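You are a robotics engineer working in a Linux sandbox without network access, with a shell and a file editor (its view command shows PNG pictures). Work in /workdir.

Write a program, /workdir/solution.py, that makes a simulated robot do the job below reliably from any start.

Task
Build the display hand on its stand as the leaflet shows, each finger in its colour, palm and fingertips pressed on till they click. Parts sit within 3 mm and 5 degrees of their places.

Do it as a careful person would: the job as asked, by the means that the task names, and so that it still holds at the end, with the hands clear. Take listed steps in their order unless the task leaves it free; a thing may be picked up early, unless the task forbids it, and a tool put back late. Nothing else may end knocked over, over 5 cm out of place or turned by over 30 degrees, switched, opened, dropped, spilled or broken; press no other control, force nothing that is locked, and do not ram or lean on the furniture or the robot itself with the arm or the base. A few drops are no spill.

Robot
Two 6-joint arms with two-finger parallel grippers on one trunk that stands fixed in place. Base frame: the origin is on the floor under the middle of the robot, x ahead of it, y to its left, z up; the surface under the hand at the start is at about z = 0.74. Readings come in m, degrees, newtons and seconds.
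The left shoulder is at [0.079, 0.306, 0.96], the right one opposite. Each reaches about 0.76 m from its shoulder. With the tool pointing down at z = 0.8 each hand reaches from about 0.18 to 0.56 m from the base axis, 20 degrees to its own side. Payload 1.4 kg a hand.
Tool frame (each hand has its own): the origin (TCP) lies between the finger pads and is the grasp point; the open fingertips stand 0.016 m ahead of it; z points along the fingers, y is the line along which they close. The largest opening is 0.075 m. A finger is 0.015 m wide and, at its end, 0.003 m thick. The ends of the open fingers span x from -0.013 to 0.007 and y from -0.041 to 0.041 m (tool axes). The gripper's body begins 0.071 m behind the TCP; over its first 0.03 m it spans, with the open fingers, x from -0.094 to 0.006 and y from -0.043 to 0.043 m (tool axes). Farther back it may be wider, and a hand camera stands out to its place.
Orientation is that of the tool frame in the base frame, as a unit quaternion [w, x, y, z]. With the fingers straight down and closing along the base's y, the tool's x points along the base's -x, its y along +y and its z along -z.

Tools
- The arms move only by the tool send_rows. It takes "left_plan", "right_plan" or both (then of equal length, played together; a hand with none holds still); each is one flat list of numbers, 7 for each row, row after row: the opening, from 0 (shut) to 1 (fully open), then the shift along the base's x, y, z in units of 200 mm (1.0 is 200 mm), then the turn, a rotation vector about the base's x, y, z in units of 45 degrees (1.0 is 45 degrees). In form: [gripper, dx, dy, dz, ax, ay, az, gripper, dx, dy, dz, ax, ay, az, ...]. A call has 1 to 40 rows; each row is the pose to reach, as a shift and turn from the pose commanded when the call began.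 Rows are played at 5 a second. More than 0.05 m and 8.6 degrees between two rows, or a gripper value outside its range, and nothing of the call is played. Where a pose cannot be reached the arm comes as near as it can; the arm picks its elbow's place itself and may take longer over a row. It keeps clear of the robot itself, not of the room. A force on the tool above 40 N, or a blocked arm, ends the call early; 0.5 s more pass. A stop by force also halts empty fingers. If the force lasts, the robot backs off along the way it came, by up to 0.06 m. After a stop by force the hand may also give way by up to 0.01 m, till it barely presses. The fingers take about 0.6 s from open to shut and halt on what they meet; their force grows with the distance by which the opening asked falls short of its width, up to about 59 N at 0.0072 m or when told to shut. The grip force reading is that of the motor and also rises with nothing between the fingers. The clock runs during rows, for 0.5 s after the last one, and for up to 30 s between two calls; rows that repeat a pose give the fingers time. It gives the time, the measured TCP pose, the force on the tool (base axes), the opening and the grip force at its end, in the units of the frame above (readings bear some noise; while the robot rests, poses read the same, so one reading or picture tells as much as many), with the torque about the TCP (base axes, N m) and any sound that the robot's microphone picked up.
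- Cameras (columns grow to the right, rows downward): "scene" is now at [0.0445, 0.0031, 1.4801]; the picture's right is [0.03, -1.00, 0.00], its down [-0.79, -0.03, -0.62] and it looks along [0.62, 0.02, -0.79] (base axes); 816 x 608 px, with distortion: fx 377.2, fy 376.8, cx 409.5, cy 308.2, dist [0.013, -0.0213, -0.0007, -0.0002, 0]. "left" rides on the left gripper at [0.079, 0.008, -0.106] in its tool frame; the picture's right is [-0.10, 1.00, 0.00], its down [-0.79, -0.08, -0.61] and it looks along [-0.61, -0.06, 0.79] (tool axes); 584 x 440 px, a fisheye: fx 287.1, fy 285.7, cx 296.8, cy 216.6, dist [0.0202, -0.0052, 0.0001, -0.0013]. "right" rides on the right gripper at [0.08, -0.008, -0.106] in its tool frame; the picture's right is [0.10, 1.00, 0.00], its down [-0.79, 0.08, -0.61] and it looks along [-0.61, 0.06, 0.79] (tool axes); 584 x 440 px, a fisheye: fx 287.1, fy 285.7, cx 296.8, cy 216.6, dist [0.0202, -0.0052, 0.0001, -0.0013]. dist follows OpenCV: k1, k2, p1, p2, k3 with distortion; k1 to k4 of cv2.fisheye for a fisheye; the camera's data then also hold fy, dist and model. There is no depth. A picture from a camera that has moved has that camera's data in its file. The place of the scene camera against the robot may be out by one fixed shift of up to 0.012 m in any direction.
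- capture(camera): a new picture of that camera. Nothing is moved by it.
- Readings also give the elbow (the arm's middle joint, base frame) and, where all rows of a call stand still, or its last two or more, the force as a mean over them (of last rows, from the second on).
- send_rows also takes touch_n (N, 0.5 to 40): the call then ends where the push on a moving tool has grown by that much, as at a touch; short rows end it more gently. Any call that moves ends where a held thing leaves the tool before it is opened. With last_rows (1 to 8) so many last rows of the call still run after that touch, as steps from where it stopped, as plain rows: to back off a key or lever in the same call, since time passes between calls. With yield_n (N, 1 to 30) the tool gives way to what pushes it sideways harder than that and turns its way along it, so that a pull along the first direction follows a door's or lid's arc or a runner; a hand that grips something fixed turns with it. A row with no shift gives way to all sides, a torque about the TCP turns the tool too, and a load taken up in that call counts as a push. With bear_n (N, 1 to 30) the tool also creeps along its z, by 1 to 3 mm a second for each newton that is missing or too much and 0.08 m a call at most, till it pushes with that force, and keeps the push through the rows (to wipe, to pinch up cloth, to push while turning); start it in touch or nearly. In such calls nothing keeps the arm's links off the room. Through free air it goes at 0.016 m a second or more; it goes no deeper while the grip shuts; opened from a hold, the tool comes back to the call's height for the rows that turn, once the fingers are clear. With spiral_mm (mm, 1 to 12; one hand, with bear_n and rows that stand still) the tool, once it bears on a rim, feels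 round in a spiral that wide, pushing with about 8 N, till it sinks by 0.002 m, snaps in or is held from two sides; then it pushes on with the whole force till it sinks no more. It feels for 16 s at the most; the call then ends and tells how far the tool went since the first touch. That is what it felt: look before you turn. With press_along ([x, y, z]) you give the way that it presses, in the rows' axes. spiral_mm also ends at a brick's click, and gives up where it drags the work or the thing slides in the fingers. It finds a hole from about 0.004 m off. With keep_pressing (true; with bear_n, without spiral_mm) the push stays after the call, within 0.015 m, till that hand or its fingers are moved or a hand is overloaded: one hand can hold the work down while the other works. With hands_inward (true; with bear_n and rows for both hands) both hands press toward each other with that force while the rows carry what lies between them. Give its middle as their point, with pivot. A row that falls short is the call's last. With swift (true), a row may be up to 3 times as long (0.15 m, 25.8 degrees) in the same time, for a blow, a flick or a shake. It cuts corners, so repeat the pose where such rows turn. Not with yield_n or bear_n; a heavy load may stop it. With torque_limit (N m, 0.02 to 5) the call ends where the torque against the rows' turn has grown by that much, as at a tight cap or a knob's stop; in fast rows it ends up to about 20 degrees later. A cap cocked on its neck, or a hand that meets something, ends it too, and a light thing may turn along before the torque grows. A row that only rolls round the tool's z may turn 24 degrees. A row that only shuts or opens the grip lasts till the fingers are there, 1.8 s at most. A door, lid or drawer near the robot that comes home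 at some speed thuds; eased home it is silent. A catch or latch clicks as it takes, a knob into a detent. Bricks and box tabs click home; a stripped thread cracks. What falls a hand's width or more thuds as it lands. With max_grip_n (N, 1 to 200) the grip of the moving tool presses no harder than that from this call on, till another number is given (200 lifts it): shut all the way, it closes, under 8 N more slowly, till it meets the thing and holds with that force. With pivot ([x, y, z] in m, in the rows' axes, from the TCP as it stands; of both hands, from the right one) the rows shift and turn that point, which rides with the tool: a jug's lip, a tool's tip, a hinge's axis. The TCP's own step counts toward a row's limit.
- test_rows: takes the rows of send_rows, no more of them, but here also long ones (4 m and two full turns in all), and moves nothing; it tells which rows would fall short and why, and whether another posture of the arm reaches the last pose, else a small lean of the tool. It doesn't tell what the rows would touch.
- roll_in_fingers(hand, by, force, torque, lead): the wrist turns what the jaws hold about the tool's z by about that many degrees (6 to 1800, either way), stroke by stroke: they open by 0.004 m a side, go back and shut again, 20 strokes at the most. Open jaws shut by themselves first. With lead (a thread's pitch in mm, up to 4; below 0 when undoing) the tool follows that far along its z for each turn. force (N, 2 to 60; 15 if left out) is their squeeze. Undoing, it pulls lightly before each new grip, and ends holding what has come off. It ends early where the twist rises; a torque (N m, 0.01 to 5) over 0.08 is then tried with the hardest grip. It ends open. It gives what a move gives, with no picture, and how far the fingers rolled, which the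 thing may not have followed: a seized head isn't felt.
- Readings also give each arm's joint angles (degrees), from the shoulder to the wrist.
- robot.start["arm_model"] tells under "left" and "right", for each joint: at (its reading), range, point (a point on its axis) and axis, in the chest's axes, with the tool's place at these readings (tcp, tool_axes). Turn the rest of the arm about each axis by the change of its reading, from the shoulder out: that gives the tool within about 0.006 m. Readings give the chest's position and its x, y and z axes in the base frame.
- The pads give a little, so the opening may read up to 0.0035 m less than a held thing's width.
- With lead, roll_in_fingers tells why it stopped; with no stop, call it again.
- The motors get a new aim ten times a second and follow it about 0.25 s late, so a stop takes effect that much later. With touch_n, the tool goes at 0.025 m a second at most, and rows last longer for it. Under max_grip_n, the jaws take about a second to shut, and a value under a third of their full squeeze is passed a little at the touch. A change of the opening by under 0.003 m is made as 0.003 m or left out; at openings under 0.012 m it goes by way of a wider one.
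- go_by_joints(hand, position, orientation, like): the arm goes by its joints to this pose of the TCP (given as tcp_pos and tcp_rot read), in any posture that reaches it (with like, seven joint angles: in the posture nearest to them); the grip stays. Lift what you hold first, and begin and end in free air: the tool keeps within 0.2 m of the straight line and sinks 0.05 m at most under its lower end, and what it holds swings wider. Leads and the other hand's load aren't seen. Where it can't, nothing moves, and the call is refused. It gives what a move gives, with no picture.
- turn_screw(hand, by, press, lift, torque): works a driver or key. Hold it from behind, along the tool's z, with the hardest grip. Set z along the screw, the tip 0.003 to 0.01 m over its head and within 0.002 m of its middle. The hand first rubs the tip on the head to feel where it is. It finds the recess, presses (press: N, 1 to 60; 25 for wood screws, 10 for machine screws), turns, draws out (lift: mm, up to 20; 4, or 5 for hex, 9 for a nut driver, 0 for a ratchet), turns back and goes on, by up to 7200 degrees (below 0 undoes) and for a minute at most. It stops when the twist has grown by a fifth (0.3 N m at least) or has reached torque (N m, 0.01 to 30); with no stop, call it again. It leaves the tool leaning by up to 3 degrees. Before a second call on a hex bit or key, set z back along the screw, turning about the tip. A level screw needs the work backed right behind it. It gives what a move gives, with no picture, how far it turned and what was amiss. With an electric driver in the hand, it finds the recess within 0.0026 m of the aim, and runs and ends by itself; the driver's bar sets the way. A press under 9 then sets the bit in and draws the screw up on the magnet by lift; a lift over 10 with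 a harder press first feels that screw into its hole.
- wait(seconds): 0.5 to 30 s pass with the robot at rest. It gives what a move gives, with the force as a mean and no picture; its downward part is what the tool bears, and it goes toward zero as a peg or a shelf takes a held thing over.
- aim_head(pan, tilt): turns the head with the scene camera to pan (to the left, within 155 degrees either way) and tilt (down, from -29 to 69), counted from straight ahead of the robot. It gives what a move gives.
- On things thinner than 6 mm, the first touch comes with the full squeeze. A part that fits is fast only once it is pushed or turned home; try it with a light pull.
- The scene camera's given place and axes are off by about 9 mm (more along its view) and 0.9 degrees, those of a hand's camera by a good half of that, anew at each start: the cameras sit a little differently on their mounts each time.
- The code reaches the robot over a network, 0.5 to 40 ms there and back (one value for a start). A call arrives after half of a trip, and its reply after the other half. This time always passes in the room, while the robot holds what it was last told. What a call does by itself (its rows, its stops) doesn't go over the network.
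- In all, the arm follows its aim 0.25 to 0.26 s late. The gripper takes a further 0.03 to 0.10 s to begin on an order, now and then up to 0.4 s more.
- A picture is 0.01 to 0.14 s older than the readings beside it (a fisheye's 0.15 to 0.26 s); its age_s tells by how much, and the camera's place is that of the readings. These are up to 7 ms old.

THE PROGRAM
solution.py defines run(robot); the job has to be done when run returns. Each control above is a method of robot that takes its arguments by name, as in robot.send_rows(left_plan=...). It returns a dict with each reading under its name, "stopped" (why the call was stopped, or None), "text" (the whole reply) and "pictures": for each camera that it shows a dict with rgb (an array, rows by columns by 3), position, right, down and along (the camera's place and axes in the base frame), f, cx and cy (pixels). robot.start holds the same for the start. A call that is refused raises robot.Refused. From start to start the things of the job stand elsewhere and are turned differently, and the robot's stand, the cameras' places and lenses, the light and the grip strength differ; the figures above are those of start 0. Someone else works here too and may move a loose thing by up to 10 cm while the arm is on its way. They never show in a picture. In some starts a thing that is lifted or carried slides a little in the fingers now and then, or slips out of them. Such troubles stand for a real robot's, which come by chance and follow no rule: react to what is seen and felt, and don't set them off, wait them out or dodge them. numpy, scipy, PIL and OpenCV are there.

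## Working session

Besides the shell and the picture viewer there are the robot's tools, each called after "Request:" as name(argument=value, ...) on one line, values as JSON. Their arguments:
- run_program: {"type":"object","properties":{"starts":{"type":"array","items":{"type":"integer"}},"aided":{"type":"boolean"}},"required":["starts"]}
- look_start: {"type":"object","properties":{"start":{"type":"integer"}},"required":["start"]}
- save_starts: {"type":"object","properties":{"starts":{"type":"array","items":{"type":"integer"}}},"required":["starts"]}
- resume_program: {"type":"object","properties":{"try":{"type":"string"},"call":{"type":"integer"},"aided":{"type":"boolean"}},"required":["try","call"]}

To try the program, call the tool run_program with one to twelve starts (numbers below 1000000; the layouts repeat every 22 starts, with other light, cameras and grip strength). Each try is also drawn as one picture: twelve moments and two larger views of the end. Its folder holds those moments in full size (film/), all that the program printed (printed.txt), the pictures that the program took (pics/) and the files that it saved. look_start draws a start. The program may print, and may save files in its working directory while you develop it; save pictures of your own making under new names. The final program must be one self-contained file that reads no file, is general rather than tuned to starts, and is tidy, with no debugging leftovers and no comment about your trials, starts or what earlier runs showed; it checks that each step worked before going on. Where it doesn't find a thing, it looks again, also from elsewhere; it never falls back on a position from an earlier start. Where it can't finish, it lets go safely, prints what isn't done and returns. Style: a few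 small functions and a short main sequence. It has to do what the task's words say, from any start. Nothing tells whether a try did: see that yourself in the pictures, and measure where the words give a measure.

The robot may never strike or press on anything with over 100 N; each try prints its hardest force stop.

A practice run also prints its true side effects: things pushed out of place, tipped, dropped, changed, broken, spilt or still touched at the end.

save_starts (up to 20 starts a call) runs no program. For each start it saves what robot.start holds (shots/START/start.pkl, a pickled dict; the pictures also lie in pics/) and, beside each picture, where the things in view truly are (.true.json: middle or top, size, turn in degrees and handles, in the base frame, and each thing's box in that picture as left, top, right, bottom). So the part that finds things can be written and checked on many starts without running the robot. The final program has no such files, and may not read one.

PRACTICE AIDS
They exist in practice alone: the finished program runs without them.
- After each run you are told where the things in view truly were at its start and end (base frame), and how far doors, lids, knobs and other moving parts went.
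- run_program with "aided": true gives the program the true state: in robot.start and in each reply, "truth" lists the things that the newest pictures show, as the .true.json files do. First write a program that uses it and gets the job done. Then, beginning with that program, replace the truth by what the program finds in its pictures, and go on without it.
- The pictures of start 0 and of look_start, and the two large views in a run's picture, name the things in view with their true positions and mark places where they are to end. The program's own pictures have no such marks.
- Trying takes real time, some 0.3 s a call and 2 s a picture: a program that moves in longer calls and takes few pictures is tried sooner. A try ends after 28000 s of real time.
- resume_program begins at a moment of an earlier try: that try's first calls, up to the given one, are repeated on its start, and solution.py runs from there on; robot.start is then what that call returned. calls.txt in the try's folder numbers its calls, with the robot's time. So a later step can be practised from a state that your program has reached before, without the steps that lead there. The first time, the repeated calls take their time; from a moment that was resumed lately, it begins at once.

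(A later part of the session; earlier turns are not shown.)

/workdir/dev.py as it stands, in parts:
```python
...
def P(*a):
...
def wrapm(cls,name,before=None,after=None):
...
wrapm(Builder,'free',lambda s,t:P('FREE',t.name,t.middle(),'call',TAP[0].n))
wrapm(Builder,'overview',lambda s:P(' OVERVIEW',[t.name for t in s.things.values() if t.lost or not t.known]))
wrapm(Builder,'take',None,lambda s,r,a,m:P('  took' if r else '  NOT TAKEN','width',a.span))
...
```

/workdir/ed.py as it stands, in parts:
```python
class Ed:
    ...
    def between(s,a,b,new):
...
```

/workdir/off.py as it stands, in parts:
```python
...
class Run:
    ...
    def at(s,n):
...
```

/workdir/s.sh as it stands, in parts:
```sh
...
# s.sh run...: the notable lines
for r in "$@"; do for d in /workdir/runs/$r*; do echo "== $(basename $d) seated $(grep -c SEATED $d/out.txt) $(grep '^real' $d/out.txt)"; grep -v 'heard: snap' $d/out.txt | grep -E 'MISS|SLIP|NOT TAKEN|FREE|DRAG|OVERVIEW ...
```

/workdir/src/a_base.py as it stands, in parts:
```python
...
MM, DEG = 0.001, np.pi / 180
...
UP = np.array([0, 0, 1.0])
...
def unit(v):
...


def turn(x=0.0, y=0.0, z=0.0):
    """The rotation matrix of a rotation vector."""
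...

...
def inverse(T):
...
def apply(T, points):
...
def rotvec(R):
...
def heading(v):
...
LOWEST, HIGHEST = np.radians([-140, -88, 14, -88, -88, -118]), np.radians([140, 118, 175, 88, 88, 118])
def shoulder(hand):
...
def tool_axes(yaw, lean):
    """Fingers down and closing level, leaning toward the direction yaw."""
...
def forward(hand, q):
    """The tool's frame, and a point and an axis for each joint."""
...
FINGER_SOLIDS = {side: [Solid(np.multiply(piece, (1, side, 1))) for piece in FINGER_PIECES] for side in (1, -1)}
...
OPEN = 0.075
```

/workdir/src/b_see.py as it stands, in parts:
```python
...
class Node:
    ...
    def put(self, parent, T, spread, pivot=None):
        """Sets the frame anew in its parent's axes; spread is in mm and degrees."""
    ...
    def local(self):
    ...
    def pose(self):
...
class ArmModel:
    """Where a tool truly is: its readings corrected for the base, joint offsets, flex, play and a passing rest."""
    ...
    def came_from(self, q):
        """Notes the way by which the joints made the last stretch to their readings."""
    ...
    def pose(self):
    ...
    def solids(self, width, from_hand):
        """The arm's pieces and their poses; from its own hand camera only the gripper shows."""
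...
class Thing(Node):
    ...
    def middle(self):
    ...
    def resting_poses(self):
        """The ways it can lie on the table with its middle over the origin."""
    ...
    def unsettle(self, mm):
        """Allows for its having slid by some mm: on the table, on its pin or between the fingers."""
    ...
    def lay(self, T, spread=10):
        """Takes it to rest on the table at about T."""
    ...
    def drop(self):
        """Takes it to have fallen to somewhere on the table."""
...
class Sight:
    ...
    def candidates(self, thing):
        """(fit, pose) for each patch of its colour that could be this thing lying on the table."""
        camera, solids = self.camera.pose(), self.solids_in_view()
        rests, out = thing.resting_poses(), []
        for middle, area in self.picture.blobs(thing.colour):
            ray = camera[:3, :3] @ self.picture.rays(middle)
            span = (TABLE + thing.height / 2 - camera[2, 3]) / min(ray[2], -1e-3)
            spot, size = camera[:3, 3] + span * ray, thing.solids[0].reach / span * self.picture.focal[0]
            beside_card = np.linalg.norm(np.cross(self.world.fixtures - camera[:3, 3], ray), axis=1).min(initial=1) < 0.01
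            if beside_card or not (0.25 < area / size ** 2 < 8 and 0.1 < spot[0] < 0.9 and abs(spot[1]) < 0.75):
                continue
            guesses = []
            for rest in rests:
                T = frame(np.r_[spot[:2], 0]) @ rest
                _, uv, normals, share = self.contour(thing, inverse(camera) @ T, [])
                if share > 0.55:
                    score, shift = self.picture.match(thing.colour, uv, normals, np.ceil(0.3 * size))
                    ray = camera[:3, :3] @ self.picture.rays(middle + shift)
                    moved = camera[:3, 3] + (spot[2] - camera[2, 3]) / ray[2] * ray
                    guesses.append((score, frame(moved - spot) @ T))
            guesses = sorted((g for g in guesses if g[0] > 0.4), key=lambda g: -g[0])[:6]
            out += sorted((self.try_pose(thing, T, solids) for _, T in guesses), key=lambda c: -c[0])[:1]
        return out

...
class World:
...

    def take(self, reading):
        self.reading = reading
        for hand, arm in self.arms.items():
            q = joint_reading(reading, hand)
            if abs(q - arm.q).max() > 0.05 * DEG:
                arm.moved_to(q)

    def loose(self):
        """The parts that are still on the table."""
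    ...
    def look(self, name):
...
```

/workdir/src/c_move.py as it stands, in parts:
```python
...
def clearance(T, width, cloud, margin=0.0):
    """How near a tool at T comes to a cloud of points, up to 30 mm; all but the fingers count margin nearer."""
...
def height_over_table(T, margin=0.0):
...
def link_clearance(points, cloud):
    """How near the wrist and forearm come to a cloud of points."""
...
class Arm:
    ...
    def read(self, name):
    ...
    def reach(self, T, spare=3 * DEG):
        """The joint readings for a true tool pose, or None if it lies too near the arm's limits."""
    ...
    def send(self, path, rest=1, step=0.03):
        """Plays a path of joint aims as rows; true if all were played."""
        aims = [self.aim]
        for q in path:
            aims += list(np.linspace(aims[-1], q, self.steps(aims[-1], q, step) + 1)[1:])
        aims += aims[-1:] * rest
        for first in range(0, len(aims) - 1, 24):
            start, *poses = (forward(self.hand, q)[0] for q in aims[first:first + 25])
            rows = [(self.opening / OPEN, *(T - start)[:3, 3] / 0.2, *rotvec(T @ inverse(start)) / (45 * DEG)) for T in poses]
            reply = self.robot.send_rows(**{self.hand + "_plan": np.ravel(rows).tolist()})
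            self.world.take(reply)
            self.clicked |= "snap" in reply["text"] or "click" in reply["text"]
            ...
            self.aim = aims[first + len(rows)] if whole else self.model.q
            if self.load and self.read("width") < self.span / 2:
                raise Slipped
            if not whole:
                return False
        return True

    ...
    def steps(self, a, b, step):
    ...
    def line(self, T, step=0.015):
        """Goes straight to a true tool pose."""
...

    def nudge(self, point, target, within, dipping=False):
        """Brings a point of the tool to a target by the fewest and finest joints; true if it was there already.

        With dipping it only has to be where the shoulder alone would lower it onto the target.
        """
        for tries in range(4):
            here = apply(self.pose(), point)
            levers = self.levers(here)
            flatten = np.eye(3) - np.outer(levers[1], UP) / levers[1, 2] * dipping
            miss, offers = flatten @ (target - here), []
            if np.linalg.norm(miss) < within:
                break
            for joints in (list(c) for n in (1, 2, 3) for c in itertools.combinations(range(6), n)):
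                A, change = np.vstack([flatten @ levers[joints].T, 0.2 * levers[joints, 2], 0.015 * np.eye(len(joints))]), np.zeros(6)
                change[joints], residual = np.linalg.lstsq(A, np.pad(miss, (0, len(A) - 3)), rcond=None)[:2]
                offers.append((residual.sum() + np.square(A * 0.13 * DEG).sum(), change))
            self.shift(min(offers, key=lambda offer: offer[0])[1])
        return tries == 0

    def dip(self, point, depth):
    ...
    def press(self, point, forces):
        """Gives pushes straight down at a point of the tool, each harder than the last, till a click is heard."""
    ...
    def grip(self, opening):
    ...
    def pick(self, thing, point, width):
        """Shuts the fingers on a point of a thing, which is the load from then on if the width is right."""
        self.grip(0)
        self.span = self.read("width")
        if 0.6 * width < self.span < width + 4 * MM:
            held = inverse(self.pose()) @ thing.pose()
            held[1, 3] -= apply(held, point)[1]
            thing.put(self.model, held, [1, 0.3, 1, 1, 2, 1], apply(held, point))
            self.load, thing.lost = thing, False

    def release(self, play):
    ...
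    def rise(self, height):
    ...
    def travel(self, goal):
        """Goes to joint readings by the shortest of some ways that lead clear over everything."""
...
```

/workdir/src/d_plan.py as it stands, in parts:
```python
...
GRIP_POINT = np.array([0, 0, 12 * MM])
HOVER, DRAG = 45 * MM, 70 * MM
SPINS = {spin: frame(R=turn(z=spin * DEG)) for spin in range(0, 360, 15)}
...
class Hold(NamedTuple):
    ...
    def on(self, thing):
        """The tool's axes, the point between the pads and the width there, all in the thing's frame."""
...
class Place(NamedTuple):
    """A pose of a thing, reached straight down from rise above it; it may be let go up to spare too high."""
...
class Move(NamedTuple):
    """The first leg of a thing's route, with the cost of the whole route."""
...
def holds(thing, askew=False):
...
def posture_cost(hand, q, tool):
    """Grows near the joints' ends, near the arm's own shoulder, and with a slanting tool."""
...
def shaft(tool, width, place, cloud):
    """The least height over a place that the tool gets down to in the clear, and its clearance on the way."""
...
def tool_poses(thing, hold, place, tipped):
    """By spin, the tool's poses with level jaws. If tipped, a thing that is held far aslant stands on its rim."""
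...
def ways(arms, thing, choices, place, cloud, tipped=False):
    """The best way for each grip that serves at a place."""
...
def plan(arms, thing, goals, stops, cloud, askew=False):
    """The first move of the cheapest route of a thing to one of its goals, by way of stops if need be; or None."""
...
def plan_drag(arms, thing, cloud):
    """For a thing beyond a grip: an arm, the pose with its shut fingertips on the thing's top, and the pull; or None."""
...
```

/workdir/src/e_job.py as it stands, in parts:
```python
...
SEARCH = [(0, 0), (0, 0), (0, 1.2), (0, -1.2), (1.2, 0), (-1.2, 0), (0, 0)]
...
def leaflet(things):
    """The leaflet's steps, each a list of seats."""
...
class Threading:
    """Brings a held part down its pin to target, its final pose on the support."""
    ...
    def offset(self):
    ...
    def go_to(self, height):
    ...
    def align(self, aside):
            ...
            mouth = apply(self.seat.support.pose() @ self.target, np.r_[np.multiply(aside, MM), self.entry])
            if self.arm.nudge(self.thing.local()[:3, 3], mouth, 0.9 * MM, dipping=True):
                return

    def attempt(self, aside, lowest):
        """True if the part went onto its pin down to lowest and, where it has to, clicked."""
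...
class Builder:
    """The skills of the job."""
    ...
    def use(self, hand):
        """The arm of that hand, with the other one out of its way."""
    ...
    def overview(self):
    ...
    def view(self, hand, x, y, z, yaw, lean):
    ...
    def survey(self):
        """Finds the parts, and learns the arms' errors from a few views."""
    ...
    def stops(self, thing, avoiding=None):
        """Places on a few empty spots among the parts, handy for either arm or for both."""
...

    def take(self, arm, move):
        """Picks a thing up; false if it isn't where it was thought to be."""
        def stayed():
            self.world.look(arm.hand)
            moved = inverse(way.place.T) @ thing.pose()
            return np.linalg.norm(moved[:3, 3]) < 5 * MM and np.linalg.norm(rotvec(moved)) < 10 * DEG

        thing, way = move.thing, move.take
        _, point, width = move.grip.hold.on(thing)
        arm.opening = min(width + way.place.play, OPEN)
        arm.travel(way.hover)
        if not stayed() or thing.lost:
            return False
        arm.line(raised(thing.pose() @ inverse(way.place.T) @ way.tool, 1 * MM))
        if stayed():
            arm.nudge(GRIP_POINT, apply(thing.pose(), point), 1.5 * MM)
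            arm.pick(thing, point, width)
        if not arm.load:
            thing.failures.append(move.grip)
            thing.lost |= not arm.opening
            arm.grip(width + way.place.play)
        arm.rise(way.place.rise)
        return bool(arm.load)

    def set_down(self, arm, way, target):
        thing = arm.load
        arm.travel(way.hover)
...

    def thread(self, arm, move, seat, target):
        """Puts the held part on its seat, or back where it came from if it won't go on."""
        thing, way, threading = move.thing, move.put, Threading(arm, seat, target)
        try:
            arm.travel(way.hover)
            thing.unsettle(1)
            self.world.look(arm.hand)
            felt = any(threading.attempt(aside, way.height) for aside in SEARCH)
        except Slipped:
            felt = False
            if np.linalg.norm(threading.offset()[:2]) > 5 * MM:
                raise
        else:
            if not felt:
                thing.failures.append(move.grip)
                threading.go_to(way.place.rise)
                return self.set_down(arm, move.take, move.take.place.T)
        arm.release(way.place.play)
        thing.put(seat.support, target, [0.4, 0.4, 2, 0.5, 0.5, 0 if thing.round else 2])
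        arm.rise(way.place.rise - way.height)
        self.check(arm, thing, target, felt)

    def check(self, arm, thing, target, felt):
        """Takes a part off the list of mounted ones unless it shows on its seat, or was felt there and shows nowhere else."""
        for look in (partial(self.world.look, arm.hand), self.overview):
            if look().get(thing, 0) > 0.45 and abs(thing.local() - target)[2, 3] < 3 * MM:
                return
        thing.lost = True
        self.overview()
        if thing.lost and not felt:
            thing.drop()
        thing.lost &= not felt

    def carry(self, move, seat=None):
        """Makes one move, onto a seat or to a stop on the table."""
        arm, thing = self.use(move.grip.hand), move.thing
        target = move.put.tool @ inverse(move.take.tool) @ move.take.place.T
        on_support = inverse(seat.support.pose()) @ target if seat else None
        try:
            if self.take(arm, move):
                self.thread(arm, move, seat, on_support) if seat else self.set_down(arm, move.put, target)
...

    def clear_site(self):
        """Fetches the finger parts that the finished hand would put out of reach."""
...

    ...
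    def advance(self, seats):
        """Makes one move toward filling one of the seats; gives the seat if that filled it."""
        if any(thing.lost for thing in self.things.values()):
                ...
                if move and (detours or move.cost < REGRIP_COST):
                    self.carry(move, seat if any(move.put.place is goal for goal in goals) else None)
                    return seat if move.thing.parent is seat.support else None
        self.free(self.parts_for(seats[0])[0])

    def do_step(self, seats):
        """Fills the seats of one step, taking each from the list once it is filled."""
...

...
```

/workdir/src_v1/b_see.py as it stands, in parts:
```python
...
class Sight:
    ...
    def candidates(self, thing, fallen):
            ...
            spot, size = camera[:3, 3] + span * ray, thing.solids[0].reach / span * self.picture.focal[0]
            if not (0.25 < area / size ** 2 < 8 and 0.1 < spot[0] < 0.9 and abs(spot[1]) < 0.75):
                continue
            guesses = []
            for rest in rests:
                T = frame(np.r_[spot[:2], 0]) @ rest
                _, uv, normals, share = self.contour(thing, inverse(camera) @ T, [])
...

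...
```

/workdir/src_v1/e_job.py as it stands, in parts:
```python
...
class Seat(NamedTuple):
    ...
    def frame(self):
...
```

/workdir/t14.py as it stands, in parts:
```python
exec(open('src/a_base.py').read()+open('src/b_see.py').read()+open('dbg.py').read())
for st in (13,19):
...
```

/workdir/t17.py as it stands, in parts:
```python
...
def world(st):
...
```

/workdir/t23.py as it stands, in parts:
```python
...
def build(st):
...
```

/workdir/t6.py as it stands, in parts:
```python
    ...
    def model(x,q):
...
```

View /workdir/v/a.png

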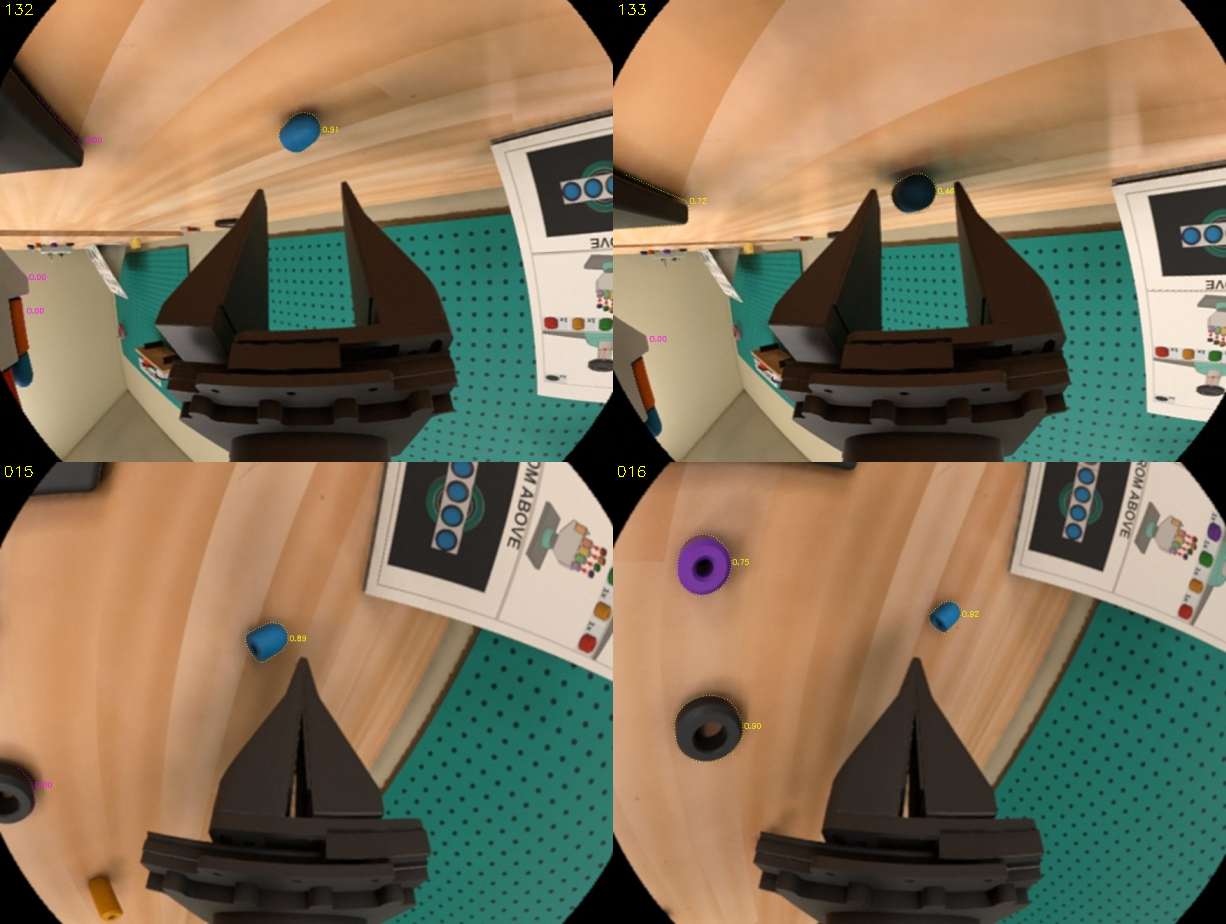

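```bash
cd /workdir && cp -r src src_v2 && cat ed.py t23.py && python3 - <<'E'
from ed import Ed
c=Ed('src/c_move.py')
c('''def raised(T, height):''','''def body_clearance(hand, q):
    """How near an arm comes to the room that the robot keeps round its beam, its post and the upper arm."""
    T, joints, _ = forward(hand, q)
    points = np.vstack([np.linspace(joints[2], joints[3], 3), apply(T, TOOL_OUTLINE)])
    outside = abs(points - BEAM_MIDDLE) - BEAM_HALF
    beam = np.linalg.norm(outside.clip(0), axis=1) + outside.max(1).clip(None, 0)
    upper_arm = np.linalg.norm(points[3:, None] - np.linspace(joints[1], joints[2], 9), axis=2)
    return min(beam[:3].min() - 0.04, beam[3:].min(), np.linalg.norm(points[:, :2], axis=1).min() - 0.1, upper_arm.min() - 0.07)


def raised(T, height):''')
c('''FINGER_SOLIDS[1] + FINGER_SOLIDS[-1]])
''','''FINGER_SOLIDS[1] + FINGER_SOLIDS[-1]])
TOOL_OUTLINE = MM * np.array([(-44, 0, -166), (79, 0, -106)] + [(x, side * y, z) for side in (1, -1)
                                                                for x, y, z in ((-90, 40, -85), (0, 40, -85), (0, 20, 5))])
BEAM_MIDDLE, BEAM_HALF = np.array([0, 0, 0.843]), np.array([0.187, 0.47, 0.04])
''')
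c('''class Stuck(Exception):''','''GRIP_POINT = np.array([0, 0, 12 * MM])
LAG = np.radians([0.17, 0.39, 0.35, 0.26, 0.27, 0.27])
COMPLIANCE = ArmModel.FLEX + 1 / np.array([80, 80, 80, 11, 11, 11])


def pushing(hand, q, force):
    """The joint aims with which an arm held at q pushes straight down with its fingertips."""
    T, points, axes = forward(hand, q)
    return q - force * COMPLIANCE * np.cross(axes, apply(T, GRIP_POINT) - points)[:, 2]


class Stuck(Exception):''')
c('''    LAG = np.radians([0.17, 0.39, 0.35, 0.26, 0.27, 0.27])
    GIVE = ArmModel.FLEX + 1 / np.array([80, 80, 80, 11, 11, 11])
''','')
c.between('''        motion = path[-1] - ([self.model.q]''','''    def steps(''','''        lead, aims = self.aim - self.model.q, []
        for before, q in zip([self.model.q] + path, path):
            lead = np.where(abs(q - before) > 0.05 * DEG, LAG * np.sign(q - before), lead)
            aims.append(q + lead)
        if not self.send(aims, 1, step):
            return False
        self.model.came_from(before)
        self.aim = self.model.q + np.clip(self.aim - self.model.q, -4 * LAG, 4 * LAG)
        return True

''')
c('np.maximum(self.LAG, sign * gap)','np.maximum(LAG, sign * gap)')
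c.between('''    def press(''','''    def grip(''','''    def press(self, forces):
        """Gives short pushes straight down, each harder than the last, till a click is heard."""
        self.clicked = False
        for force in forces:
            whole = self.send([pushing(self.hand, self.model.q, f) for f in (0.9 * force, force, 0.97 * force, 1.5)], 0, 0.025)
            if self.clicked or not whole:
                break
        return self.clicked

''')
c('''        room = min(clearance(T, max(self.opening, self.read("width")), cloud), height_over_table(T), link_clearance(points, cloud))
''','''        room = min(clearance(T, max(self.opening, self.read("width")), cloud), height_over_table(T),
                   link_clearance(points, cloud), body_clearance(self.hand, q))
''')
d=Ed('src/d_plan.py')
d('''GRIP_POINT = np.array([0, 0, 12 * MM])
''','')
d('''        point = (thing.height / 2 if self.skew else height) * UP
        across = (thing.solids[0].corners - point) @ axes[:, 1]
        return axes, point + axes[:, 1] * (across.max() + across.min()) / 2, np.ptp(across)
''','''        corners = thing.solids[0].corners
        across = corners @ axes[:, 1]
        if not self.skew:
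            return axes, height * UP, np.ptp(across)
        contacts = np.array([corners[side * across > (side * across).max() - 0.3 * MM].mean(0) for side in (1, -1)])
        return axes, contacts.mean(0) + axes[:, 2] * np.ptp(contacts @ axes[:, 2]) / 2, np.ptp(across)
''')
d('''it may be let go up to spare too high."""''','''it may be let go up to spare too high.

    The fingers open by play there, and may have to push down by push newtons.
    """''')
d('''    play: float = 14 * MM
''','''    play: float = 14 * MM
    push: float = 0
''')
d.between('def posture_cost(','def shaft(','''def posture_cost(q, tool):
    """Grows near the joints' ends and with a slanting tool."""
    margin = np.minimum(q - LOWEST, HIGHEST - q) / DEG
    cramped = np.square(np.clip(1 - margin / (15, 15, 40, 15, 20, 20), 0, 1)).sum()
    return cramped + 0.25 * (np.arccos(-tool[2, 2].clip(-1, 1)) ** 2 + 0.5 * q[4] ** 2 + 0.25 * q[5] ** 2)


''')
d('posture_cost(arm.hand, q, tool)','posture_cost(q, tool)')
d('''                height, room = shaft(''','''                body = min(body_clearance(arm.hand, q) for q in (high, low, pushing(arm.hand, low, place.push)))
                if body < 5 * MM:
                    continue
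                height, room = shaft(''')
d('''                    cost += np.clip(1 - room / (0.4 * place.play + 1 * MM), 0, 1) + 8 * height + tilt + 0.3 * bool(hold.skew)
''','''                    cost += np.clip(1 - room / (0.4 * place.play + 1 * MM), 0, 1) + (max(0.035 - body, 0) / 0.018) ** 2
                    cost += 8 * height + tilt + 0.3 * bool(hold.skew)
''')
d('''        moves = [Move(take[g].cost + put[g].cost + thing.failures.count(g), thing, g, take[g], put[g]) for g in take if g in put]
''','''        moves = [Move(take[g].cost + put[g].cost + sum(map(g.likeness, thing.failures)), thing, g, take[g], put[g])
                 for g in take if g in put]
''')
d('''    hold: Hold
    spin: int
''','''    hold: Hold
    spin: int

    def likeness(self, other):
        alike = self.hand == other.hand and self.hold.skew == other.hold.skew
        return alike * max(1.5 - abs(self.hold.lean - other.hold.lean) / 30, 0)
''')
e=Ed('src/e_job.py')
e('''spare * MM, (5 if tight else 14) * MM) for yaw''','''spare * MM, (5 if tight else 14) * MM, 22 * self.clicks) for yaw''')
e('self.arm.press(self.thing.local()[:3, 3], (9, 17, 22, 28))','self.arm.press((9, 17, 22, 28))')
E
grep -n 'LAG\|GIVE' src/*.py dev.py dbg.py t23.py
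```

```text
class Ed:
    def __init__(s,p): s.p='/workdir/'+p; s.s=open(s.p).read()
    def __call__(s,a,b):
        assert s.s.count(a)==1,(s.s.count(a),a); s.s=s.s.replace(a,b); open(s.p,'w').write(s.s); return s
    def between(s,a,b,new):
        i=s.s.index(a); j=s.s.index(b,i+1); s.s=s.s[:i]+new+s.s[j:]; open(s.p,'w').write(s.s); return s
exec(open('off.py').read())
def build(st):
    R=Fake(st); b=Builder(R); w=b.world
    for c in('scene','left','right','scene'): w.sight(c,R.start['pictures'][c]).study()
    w.fixtures=w.sight('scene',R.start['pictures']['scene']).upright_card()
    seen={}
    for c in('scene','left','right'):
        d=json.load(open(f'shots/{st}/pics/000_{c}.true.json'))
        for t in (d if isinstance(d,list) else d.get('things',d)): seen[tuple(t['centre'])]=t
    truth=list(seen.values()); _,G=compare(truth,w)
    for t in w.things.values():
        if t.known: t.lay(G@t.pose())
    for n,t in true_map(truth,w).items():
        th=w.things[n]
        if 'tip' in n and np.linalg.norm(th.middle()-t['centre'])>.03: continue
        Rm=turn(z=t['yaw']*DEG) if not th.round else turn(z=t['yaw']*DEG)@turn(y=np.pi/2) if t['tilt']>45 else np.eye(3)
        Pn=np.vstack([s.corners for s in th.solids]); T=frame(np.array(t['centre'])-Rm@((Pn.min(0)+Pn.max(0))/2),Rm); T[2,3]=TABLE-(th.solids[0].corners@Rm[2]).min(); th.lay(T)
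    for a in w.arms.values(): w.belief.x[a.base]=0; w.belief.x[a.errors]=0
    b.area=ConvexHull([t.middle()[:2] for t in w.things.values() if t.known]).equations
    for t in w.things.values(): t.may_lie=True
    return b
out=[]
def short(n): s=n.split(); return s[0][0]+s[1][0] if len(s)==3 else s[-1][0]
def carry(b,m,seat=None):
    g=m.grip; target=m.put.tool@inverse(m.take.tool)@m.take.place.T
    s=f"{short(m.thing.name)}:{g.hand[0]}{g.hold.lean}"+(f'/{g.hold.skew}' if g.hold.skew else '')
    if seat: m.thing.put(seat.support,inverse(seat.support.pose())@target,[0]*6); s+='(%.1f)'%m.cost
    else: m.thing.lay(m.put.place.T); s+='>' if m.put.place.T[2,2]>.5 else '~'
    if not seat or m.cost>1.2 or 'tip' in m.thing.name: out.append(s)
Builder.carry=carry
def drag(b,t,arm,tool,pull): out.append('DRAG '+short(t.name)); t.lay(frame(pull*.8)@t.pose())
Builder.drag=drag; Builder.overview=lambda s:0; Builder.view=lambda *a:0
if __name__=='__main__':
  for st in map(int,sys.argv[1:]):
    t0=time.time(); b=build(st); out.clear()
    try: b.clear_site()
    except Stuck as e: out.append('CLEAR '+str(e))
    out.append('|')
    for seats in leaflet(b.things):
        while seats:
            try: b.do_step(seats)
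            except Stuck as e:
                t=[t for t in b.world.loose() if t.name.startswith(seats[0].part)][0]; s=seats.pop(0)
                out.append('?'+short(t.name) if 'found' in str(e) else 'STUCK '+str(e)+str(t.middle())); t.put(s.support,inverse(s.support.pose())@s.places(t)[0].T,[0]*6); t.known=True; t.lost=False
    print(st,'%.0fs'%(time.time()-t0),' '.join(out),flush=True)
src/c_move.py:59:LAG = np.radians([0.17, 0.39, 0.35, 0.26, 0.27, 0.27])
src/c_move.py:120:            lead = np.where(abs(q - before) > 0.05 * DEG, LAG * np.sign(q - before), lead)
src/c_move.py:125:        self.aim = self.model.q + np.clip(self.aim - self.model.q, -4 * LAG, 4 * LAG)
src/c_move.py:152:        return self.send([q + np.where(sign, change + sign * np.maximum(LAG, sign * gap), 0.6 * gap)])
```

```bash
cd /workdir && python3 - <<'E'
from ed import Ed
d=Ed('src/d_plan.py')
d.between('def plan_drag(','        if height_over_table(tool, 2','''def plan_drag(arms, thing, cloud):
    """For a thing beyond a grip: an arm, the pose with its shut fingertips hooked over the thing, and the pull; or None."""
    top = np.r_[thing.middle()[:2], apply(thing.pose(), thing.skin)[:, 2].max() - 7 * MM]
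    for beyond, lean, roll, arm in itertools.product((1.5, 1, 0.5, 0, -0.3, -0.6), range(30, 65, 2), (0, 90, -90), arms):
        inward = unit((shoulder(arm.hand) - top) * (1, 1, 0))
        axes = tool_axes(heading(-inward), lean * DEG) @ turn(z=roll * DEG)
        tool = frame(top - beyond * thing.radius * inward, axes) @ frame(-16 * MM * UP)
''')
e=Ed('src/e_job.py')
e('''                if ways(arms, thing, holds(thing, True), Place(thing.pose()), site):
''','''                if any(way.cost < 1.2 for way in ways(arms, thing, holds(thing), Place(thing.pose()), site).values()):
''')
e('would put out of reach."""','would make hard to get at."""')
E
(OMP_NUM_THREADS=1 python3 t23.py 7 3 5 11 8 14 9 10 12 13 15 > /tmp/a.txt 2>&1 & OMP_NUM_THREADS=1 python3 t23.py 4 21 0 1 2 6 16 17 18 19 20 > /tmp/b.txt 2>&1; wait; cat /tmp/a.txt /tmp/b.txt)
```

```text
Still running in the background as job /tmp/bash_jobs.1000/30cf4c2a867c (pid 5095).
```

```bash
sleep 45; cat /tmp/a.txt /tmp/b.txt
```

```text
7 31s DRAG 3 DRAG 3 DRAG 3 DRAG 3 DRAG 3 | 1:l60(1.2) 5:r-40(1.4) 4:l-70(1.5) 2:r-70(1.6) DRAG 3 DRAG 3 DRAG 3 DRAG 3 DRAG 3 DRAG 3 DRAG 3 DRAG 3 DRAG 3 DRAG 3 DRAG 3 DRAG 3 DRAG 3 DRAG 3 DRAG 3 DRAG 3 DRAG 3 DRAG 3 DRAG 3 DRAG 3 DRAG 3 DRAG 3 DRAG 3 DRAG 3 STUCK the fingertip doesn't go on[0.06 0.16 0.75]
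3 46s 3:l90/300~ | 1:r60(1.3) 5:r80(1.4) 4:l-50(1.5) 3:r-50> 3:l10(0.4) 2:r60(2.4)
5 29s | p:r70(1.3) 3:l60(1.2) 1:r80(1.5) 5:l80(1.1) 4:r60(1.5) 2:l90/90~ 2:l80(1.1)
11 31s sr:r0> 2:r140/60~ | lr:l50(1.7) 2:l-60(1.3) 4:r90(1.1) 3:r70(1.2) 1:l-40(1.4) 5:l-50(1.8)
8 29s 1:r140/90~ | sp:l50(1.4) 4:l70(1.2) 3:r60(1.4) 5:r60(1.5) 2:l60(1.7) 1:l-50(1.8)
14 70s lp:r50> DRAG 1 | p:l80> r:r50(1.4) sg:r50(1.3) 5:r90(1.2) 3:r80(1.4) 2:l60(2.1) 4:l-90~ 4:l90(1.2) 1:l-40> 1:l30(0.8)
9 36s | 1:l-70(1.4) 4:r80(1.1) 3:r70(2.0) 2:r100(1.6) 5:l90~ 5:r90(1.1)
10 20s | 2:l-60(2.2) 3:l80(1.1) 4:l60(1.4) 1:l80(1.3) ?5
12 27s | 2:r80(1.1) 3:l70(1.3) 5:r80(1.3) 4:r90(1.9) 1:r-50> 1:l30(0.7)
13 36s 1:r-90~ | 4:l80(1.1) 2:r-70(1.3) 5:l80(1.4) 1:r-50(1.6) 3:l-50> 3:r10(0.4)
15 33s 1:l140/270~ | p:r50(1.3) 5:l80(1.1) 4:r-70(1.3) 1:l80(1.3) 2:r60(1.3) 3:r110~ 3:l90(1.1)
4 119s 5:r90~ | p:r40> DRAG r r:r50(1.4) 2:l-70(1.4) 4:r90(1.1) 1:l-60(1.4) 3:l-90~ 3:r90(1.1) 5:l-90~ 5:r90(1.1)
21 164s p:r40> DRAG 3 | 4:l80(1.1) 5:r90~ 5:r70(1.1) 1:l90(1.4) 2:r90/270~ 2:l80(1.1) 3:r130~ 3:r80(1.1)
0 42s 4:r140/300~ | 4:l80(1.1) 5:r70(1.2) 1:l90(1.2) 2:r-40(2.7) 3:l-50(2.5)
1 29s | r:r30(1.2) 1:l70(1.3) 3:r80(1.2) 2:l80(1.3) 5:l-40(1.7) 4:r-90~ 4:r90(1.2)
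2 30s | 2:l-70(1.2) 4:r-60(1.4) 5:l-40(1.3) 3:l-40(1.5) 1:r60(2.5)
6 28s | 3:l60(1.1) 2:l70(1.1) 1:r80(1.2) 5:r60(1.8) 4:l90/270~ 4:l80(1.1)
16 42s | r:r40(1.2) 2:l60(1.2) 3:r80(1.3) 5:l90(1.5) 4:r-90~ 4:l80(1.2) 1:r110~ 1:l90(1.2)
17 21s | 5:l80(1.2) 4:r70(1.1) 3:l90(1.1) 2:r90(1.4) 1:r90(1.5)
18 45s 3:r-70~ | 5:l80(1.1) 3:l70(1.3) 2:l-60(1.5) 1:r90(2.2) 4:l-50> 4:r20(0.6)
19 63s 4:l-90~ | 4:l-70(1.5) 2:r80(1.1) 3:l-60(1.6) 1:l100~ 1:l70(1.3) 5:l115/90~ 5:r90(1.2)
```

```bash
cd /workdir && cat > t34.py <<'E'
import sys; sys.argv=sys.argv[:1]; exec(open('t23.py').read().split("if __name__")[0])
b=build(7); t=min(b.world.loose(),key=lambda t:t.middle()[0]); print(t.middle(),t.pose()[:3,2]); pl=Place(t.pose()); o=[]
for h in holds(t,True):
    for spin,T in tool_poses(t,h,pl,False)[0].items():
        for a in b.arms.values():
            qs=[a.reach(raised(T,z)) for z in(0,.015,.03,.045)]
            if all(q is not None for q in qs): o.append((np.array([body_clearance(a.hand,q) for q in qs])*1000,a.hand,h,spin,T[:3,2],qs[0]/DEG))
for x in sorted(o,key=lambda x:-x[0].min())[:12]: print(*x)
E
OMP_NUM_THREADS=1 python3 t34.py | sed 's/  */ /g'
```

```text
[ 0.2 -0.1 0.75] [-0.87 0.5 0. ]
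[ 4.07 12.69 20.27 6.53] left Hold(x=0, lean=140, skew=300) 0 [-0.66 -0.38 -0.64] [-56.4 50.72 91.36 42.2 49.87 95.59]
[-2.84 12.16 13.51 4.63] left Hold(x=0, lean=140, skew=270) 0 [-0.38 -0.66 -0.64] [-57.81 37.61 121.44 -8.12 42.66 50.63]
[-5.13 9.87 18.61 5.42] right Hold(x=0, lean=120, skew=0) 0 [-0.43 0.25 -0.87] [ 43.81 22.17 136.44 30.53 -28.7 -108.53]
[-8.18 -3.14 -3.14 -1.22] left Hold(x=0, lean=115, skew=270) 0 [-0.21 -0.37 -0.91] [-67.08 39.48 104.71 20.11 19.7 50.18]
[-8.29 6.71 18.07 3.82] left Hold(x=0, lean=115, skew=300) 0 [-0.37 -0.21 -0.91] [-66.39 45.15 93.26 38.62 24.83 82.96]
[-9.56 -1.64 -1.64 -1.64] right Hold(x=0, lean=115, skew=30) 0 [-0.21 0.37 -0.91] [ 47.35 15.04 146.79 10.25 -23.79 -70.98]
[-12.2 2.8 17.8 4.34] right Hold(x=0, lean=110, skew=0) 0 [-0.3 0.17 -0.94] [ 50.85 18.48 139.69 25.13 -19.73 -99.73]
[-16.13 -8.57 -7.13 2.57] right Hold(x=0, lean=-90, skew=0) 180 [ 0. 0. -1.] [ 45.36 19.52 139.7 20.79 0. 75.36]
[-16.13 -10.03 -7.13 2.13] right Hold(x=0, lean=90, skew=120) 0 [-0. 0. -1.] [ 51.59 24.13 132.04 23.83 -0. 21.59]
[-16.13 -1.13 12.01 12.2 ] left Hold(x=0, lean=90, skew=150) 0 [ 0. 0. -1.] [-65.44 50.23 83.99 45.79 -0. -65.44]
[-16.13 -1.13 12.01 12.2 ] right Hold(x=0, lean=90, skew=150) 0 [ 0. 0. -1.] [ 47.47 22.46 134.85 22.69 -0. 47.47]
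[-16.13 -8.57 -7.13 2.57] left Hold(x=0, lean=-90, skew=0) 180 [ 0. 0. -1.] [-67.26 53.61 77.41 48.98 -0. -37.26]
```

```bash
cd /workdir && python3 - <<'E'
from ed import Ed
d=Ed('src/d_plan.py')
i=d.s.index('def plan_drag(')
d.s=d.s[:i]+'''def drags(arms, thing):
    """The ways to hook shut fingertips over a thing and draw it toward the middle of the table, the surest first."""
    top = np.r_[thing.middle()[:2], apply(thing.pose(), thing.skin)[:, 2].max() - 7 * MM]
    inward = heading((0.4, 0.5 * top[1]) - top[:2])
    for beyond, aside, lean, roll, arm in itertools.product((1.2, 0.6, 0, -0.3, -0.6), (0, 20, -20, 40, -40),
                                                            range(34, 65, 5), (0, 90, -90), arms):
        pull = turn(z=inward + aside * DEG)[:, 0]
        axes = tool_axes(heading(-pull), lean * DEG) @ turn(z=roll * DEG)
        tool = frame(top - beyond * thing.radius * pull, axes) @ frame(-16 * MM * UP)
        stages = [raised(tool, DRAG_HOVER)] + [frame(share * DRAG * pull) @ tool for share in np.linspace(0, 1, 5)]
        postures = (arm.reach(T, 0) for T in stages)
        if height_over_table(tool, 2 * MM) > 0 and all(q is not None and body_clearance(arm.hand, q) > 8 * MM for q in postures):
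            yield arm, stages
'''
d('HOVER, DRAG = 45 * MM, 70 * MM','HOVER, DRAG, DRAG_HOVER = 45 * MM, 70 * MM, 25 * MM')
e=Ed('src/e_job.py')
e.between('    def drag(','    def clear_site(','''    def drag(self, thing, arm, stages):
        """Draws a thing along under the shut fingertips."""
        place = thing.middle()
        self.use(arm.hand).opening = 0
        arm.travel(arm.reach(stages[0], 0))
        self.world.look(arm.hand)
        shift = frame(thing.middle() - place)
        if not thing.lost and np.linalg.norm(shift[:3, 3]) < 15 * MM:
            arm.line(shift @ stages[1])
            arm.line(shift @ stages[-1], 0.008)
            arm.rise(HOVER)
            thing.lay(frame((stages[-1] - stages[1])[:3, 3] / 2) @ thing.pose(), 25)
            self.world.look(arm.hand)

    def free(self, thing):
        """Gets at a thing that no grip reaches: clears away a neighbour that is in the way, or drags it."""
        arms = self.arms.values()
        others = sorted((t for t in self.world.loose() if t.known and t is not thing), key=lambda t: np.linalg.norm(t.middle() - thing.middle()))
        clouds = [self.world.cloud(thing, *others[:n]) for n in range(len(others) + 1)]
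        options = [ways(arms, thing, holds(thing, True), Place(thing.pose()), cloud) for cloud in (clouds[0], clouds[-1])]
        if options[1] and not options[0]:
            options = (ways(arms, thing, holds(thing, True), Place(thing.pose()), cloud) for cloud in clouds)
        else:
            choices = list(drags(arms, thing))
            options = (next((c for c in choices if min(clearance(T, 2 * thing.radius, cloud, 3 * MM) for T in c[1]) > 3 * MM), None)
                       for cloud in clouds)
        drag = next(options)
        if drag:
            return self.drag(thing, *drag)
        blocker = next((other for other, option in zip(others, options) if option), None)
        move = blocker and plan(arms, blocker, self.stops(blocker, thing), [], self.world.cloud(blocker), True)
        if not move:
            raise Stuck(f"the {thing.name} can't be reached")
        self.carry(move)

''')
E
sed -i 's/^def drag(b,t,arm,tool,pull).*/def drag(b,t,arm,st): out.append("DRAG %s %s %s %s"%(short(t.name),arm.hand[0],st[1][:3,2],(apply(st[1],16*MM*UP)-t.middle())*1000)); t.lay(frame((st[-1]-st[1])[:3,3]*.5)@t.pose())/' t23.py
(OMP_NUM_THREADS=1 python3 t23.py 7 14 > /tmp/a.txt 2>&1 & OMP_NUM_THREADS=1 python3 t23.py 4 21 > /tmp/b.txt 2>&1; wait; cat /tmp/a.txt /tmp/b.txt)
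```

```text
7 42s DRAG 3 r [-0.73 -0.18 -0.66] [0.  0.  1.7] 3:l140/270~ | 1:l60(1.2) 3:r-70(1.4) 5:l-70(1.4) 2:r-70(1.6) 4:l60(2.0)
14 58s lp:r50> DRAG 1 l [ 0.55  0.08 -0.83] [10.54  1.51  1.7 ] 1:l-40~ | p:l80> r:r50(1.4) sg:r50(1.3) 5:r90(1.2) 3:r80(1.4) 1:r70(1.4) 2:l60(2.0) 4:l-90~ 4:l80(1.2)
4 144s 5:r90~ | p:r40> DRAG r r [ 0.81 -0.05 -0.59] [0. 0. 0.] DRAG r r [ 0.75 -0.05 -0.66] [22.79 -1.41  0.  ] r:r50(1.3) 2:l-70(1.4) 4:r90(1.1) 1:l-60(1.4) 3:l-90~ 3:r90(1.1) 5:l-90~ 5:r90(1.1)
21 156s p:r40> DRAG 3 r [ 0.67  0.17 -0.72] [10.32  2.59  1.7 ] | 4:l80(1.1) 5:r90~ 5:r70(1.1) 1:l90(1.4) 2:r90/270~ 2:l80(1.1) 3:r140~ 3:r90(1.1)
```

```bash
cd /workdir && python3 - <<'E'
from ed import Ed
c=Ed('src/c_move.py')
c('''self.span / 2:
                raise Slipped''','''self.span / 2:
                self.load = None
                raise Slipped''')
c('''        if 0.6 * width < self.span < width + 4 * MM:
''','''        thing.lost = not 0.6 * width < self.span < width + 4 * MM
        if not thing.lost:
''')
c('self.load, thing.lost = thing, False','self.load = thing')
b=Ed('src/b_see.py')
b('''        rests, out = thing.resting_poses(), []
''','''        rests, out = thing.resting_poses(), []
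        elsewhere = self.world.cloud(*(other for other in self.things if other.parent is None)) - camera[:3, 3]
''')
b('''            beside_card = np.linalg.norm(np.cross(self.world.fixtures - camera[:3, 3], ray), axis=1).min(initial=1) < 0.01
            if beside_card or not (0.25 < area / size ** 2 < 8 and 0.1 < spot[0] < 0.9 and abs(spot[1]) < 0.75):
                continue
''','''            if not (0.25 < area / size ** 2 < 8 and 0.1 < spot[0] < 0.9 and abs(spot[1]) < 0.75):
                continue
            if np.linalg.norm(np.cross(elsewhere, ray), axis=1).min(initial=1) < 8 * MM:
                continue
''')
b('''that could be this thing lying on the table."""''','''that could be this thing on the table, and isn't the leaflet or a fitted part."""''')
e=Ed('src/e_job.py')
e('''22 * self.clicks) for yaw in ((0,) if thing.round else (0, np.pi))]
''','''22 * self.clicks) for yaw in ((0,) if thing.round else (0, np.pi))]

    def occupant(self, things):
        return next((thing for thing in things.values() if thing.parent is self.support and thing.name.startswith(self.part)
                     and abs(thing.local()[0, 3] / MM - self.x) < 10), None)
''')
e.between('    def take(','    def set_down(','''    def take(self, arm, move):
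        """Picks a thing up; false if it isn't where it was thought to be, or the fingers get no hold of it."""
        def moved():
            self.world.look(arm.hand)
            change = inverse(way.place.T) @ thing.pose()
            return np.linalg.norm(change[:3, 3]) > 5 * MM or np.linalg.norm(rotvec(change)) > 10 * DEG

        thing, way = move.thing, move.take
        _, point, width = move.grip.hold.on(thing)
        arm.opening = min(width + way.place.play, OPEN)
        arm.travel(way.hover)
        if moved():
            return False
        if not thing.lost:
            arm.line(raised(thing.pose() @ inverse(way.place.T) @ way.tool, 1 * MM))
            if not moved() and arm.nudge(GRIP_POINT, apply(thing.pose(), point), 1.5 * MM)[-1] < 4 * MM:
                arm.pick(thing, point, width)
            if not arm.load:
                arm.grip(width + way.place.play)
            arm.rise(way.place.rise)
        if not arm.load:
            thing.failures.append(move.grip)
            self.world.look(arm.hand)
        return bool(arm.load)

''')
e.between('    def thread(','    def drag(','''    def thread(self, arm, move, seat, target):
        """Puts the held part on its seat; it stays in the hand if it won't go on."""
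        thing, way, threading = move.thing, move.put, Threading(arm, seat, target)
        try:
            arm.travel(way.hover)
            thing.unsettle(1)
            self.world.look(arm.hand)
            if not any(threading.attempt(aside, way.height) for aside in SEARCH):
                thing.failures.append(move.grip)
                return threading.go_to(way.place.rise)
        except Slipped:
            if np.linalg.norm(threading.offset()[:2]) > 5 * MM:
                raise
        felt = bool(arm.load)
        arm.release(way.place.play)
        thing.put(seat.support, target, [0.4, 0.4, 2 if felt else 6, 0.5, 0.5, 0 if thing.round else 2])
        arm.rise(way.place.rise - way.height)
        if felt:
            self.world.look(arm.hand)
        elif self.unseen([thing]):
            thing.drop()
        elif thing.local()[2, 3] > target[2, 3] + 3 * MM:
            thing.put(None, thing.pose(), [1, 1, 1, 1, 1, 1])

    def unseen(self, parts):
        """Looks at fitted parts from before or behind the hand, and gives those that don't show."""
        middle, across = np.mean([part.middle() for part in parts], 0), heading(self.things["stand"].pose()[:3, 1])
        cloud, views = self.world.cloud(), []
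        for arm, yaw, lean in itertools.product(self.arms.values(), range(0, 360, 20), (25, 40)):
            tool = frame(middle, tool_axes(across + yaw * DEG, lean * DEG)) @ frame(-0.12 * UP)
            q = arm.reach(tool)
            if q is not None and arm.room(q, cloud) > 0.02:
                views.append((posture_cost(q, tool) + 2 * np.sin(yaw * DEG) ** 2 - lean / 40, arm.hand, q))
        for _, hand, q in sorted(views, key=lambda view: view[0])[:9:4]:
            if parts:
                self.use(hand).travel(q)
                fits = self.world.look(hand)
                parts = [part for part in parts if fits.get(part, 0) < 0.45]
        return parts

    def check(self, seats):
        """True unless a part that was felt to go onto one of these seats doesn't show there but on the table."""
        unseen = self.unseen([seat.occupant(self.things) for seat in seats])
        for part in unseen:
            part.lost = True
            self.overview()
            part.lost = False
        return all(part.parent for part in unseen)

    def carry(self, move, seat=None):
        """Makes one move, onto a seat or to a stop on the table; a part that doesn't get there is put back."""
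        arm, thing = self.use(move.grip.hand), move.thing
        target = move.put.tool @ inverse(move.take.tool) @ move.take.place.T
        on_support = inverse(seat.support.pose()) @ target if seat else None
        try:
            try:
                if self.take(arm, move):
                    self.thread(arm, move, seat, on_support) if seat else self.set_down(arm, move.put, target)
            finally:
                if arm.load:
                    self.set_down(arm, move.take, move.take.place.T)
        except Slipped:
            arm.release(5 * MM)
            thing.drop()
            arm.rise(20 * MM)
            self.world.robot.wait(seconds=3)

''')
e('''one of the seats; gives the seat if that filled it."""''','''one of the seats."""''')
e('''                    self.carry(move, seat if any(move.put.place is goal for goal in goals) else None)
                    return seat if move.thing.parent is seat.support else None
''','''                    return self.carry(move, seat if any(move.put.place is goal for goal in goals) else None)
''')
i=e.s.index('    def do_step(')
e.s=e.s[:i]+'''    def empty(self, seats):
        return [seat for seat in seats if not seat.occupant(self.things)]

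    def do_step(self, seats):
        """Fills the seats of one step and checks them."""
        for _ in range(10 + 4 * len(seats)):
            if self.empty(seats):
                self.advance(self.empty(seats))
            elif self.check(seats):
                return
        raise Stuck("a part doesn't go on")


def run(robot):
    builder = Builder(robot)
    steps = leaflet(builder.things)
    try:
        builder.survey()
        builder.clear_site()
        for seats in steps:
            builder.do_step(seats)
    except (Stuck, robot.Refused) as trouble:
        print(f"Stopped: {trouble}. Not fitted: {', '.join(seat.part for seat in builder.empty(sum(steps, [])))}.")
    builder.use(None)
'''
e('''            if self.arm.nudge(self.thing.local()[:3, 3], mouth, 0.9 * MM, dipping=True):''','''            if self.arm.nudge(self.thing.local()[:3, 3], mouth, 0.9 * MM, dipping=True)[0] < 0.9 * MM:''')
c.between('    def nudge(','            for joints in','''    def nudge(self, point, target, within, dipping=False):
        """Brings a point of the tool to a target by the fewest and finest joints; gives its distance before and after each try.

        With dipping it only has to be where the shoulder alone would lower it onto the target.
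        """
        distances = []
        while True:
            here = apply(self.pose(), point)
            levers = self.levers(here)
            flatten = np.eye(3) - np.outer(levers[1], UP) / levers[1, 2] * dipping
            miss, offers = flatten @ (target - here), []
            distances.append(np.linalg.norm(miss))
            if distances[-1] < within or len(distances) > 4:
                return distances
''')
c('''        return tries == 0
''','')
d=Ed('dev.py')
d("wrapm(Builder,'overview'","wrapm(Builder,'unseen',None,lambda s,r,p:P('  UNSEEN' if r else '  seen',[t.name for t in r],'z',np.array([t.local()[2,3] for t in p])/MM,'fit',np.array([LAST.fits.get(t,0) for t in p])))\nwrapm(Builder,'overview'")
E
sed -i "s/MISS|SLIP/MISS|UNSEEN|SLIP/" s.sh
python3 - <<'E'
import re
s=open('/workdir/t23.py').read()
s=s.replace("Builder.drag=drag;","Builder.drag=drag; Builder.check=lambda *a:True;").replace("while seats:","while b.empty(seats):").replace("seats[0].part)][0]; s=seats.pop(0)","b.empty(seats)[0].part)][0]; s=b.empty(seats)[0]")
open('/workdir/t23.py','w').write(s)
E
./mk.sh && OMP_NUM_THREADS=1 python3 t23.py 17
```

```text
17 22s | 5:l80(1.2) 4:r70(1.1) 3:l90(1.1) 2:r90(1.4) 1:r90(1.5)
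```

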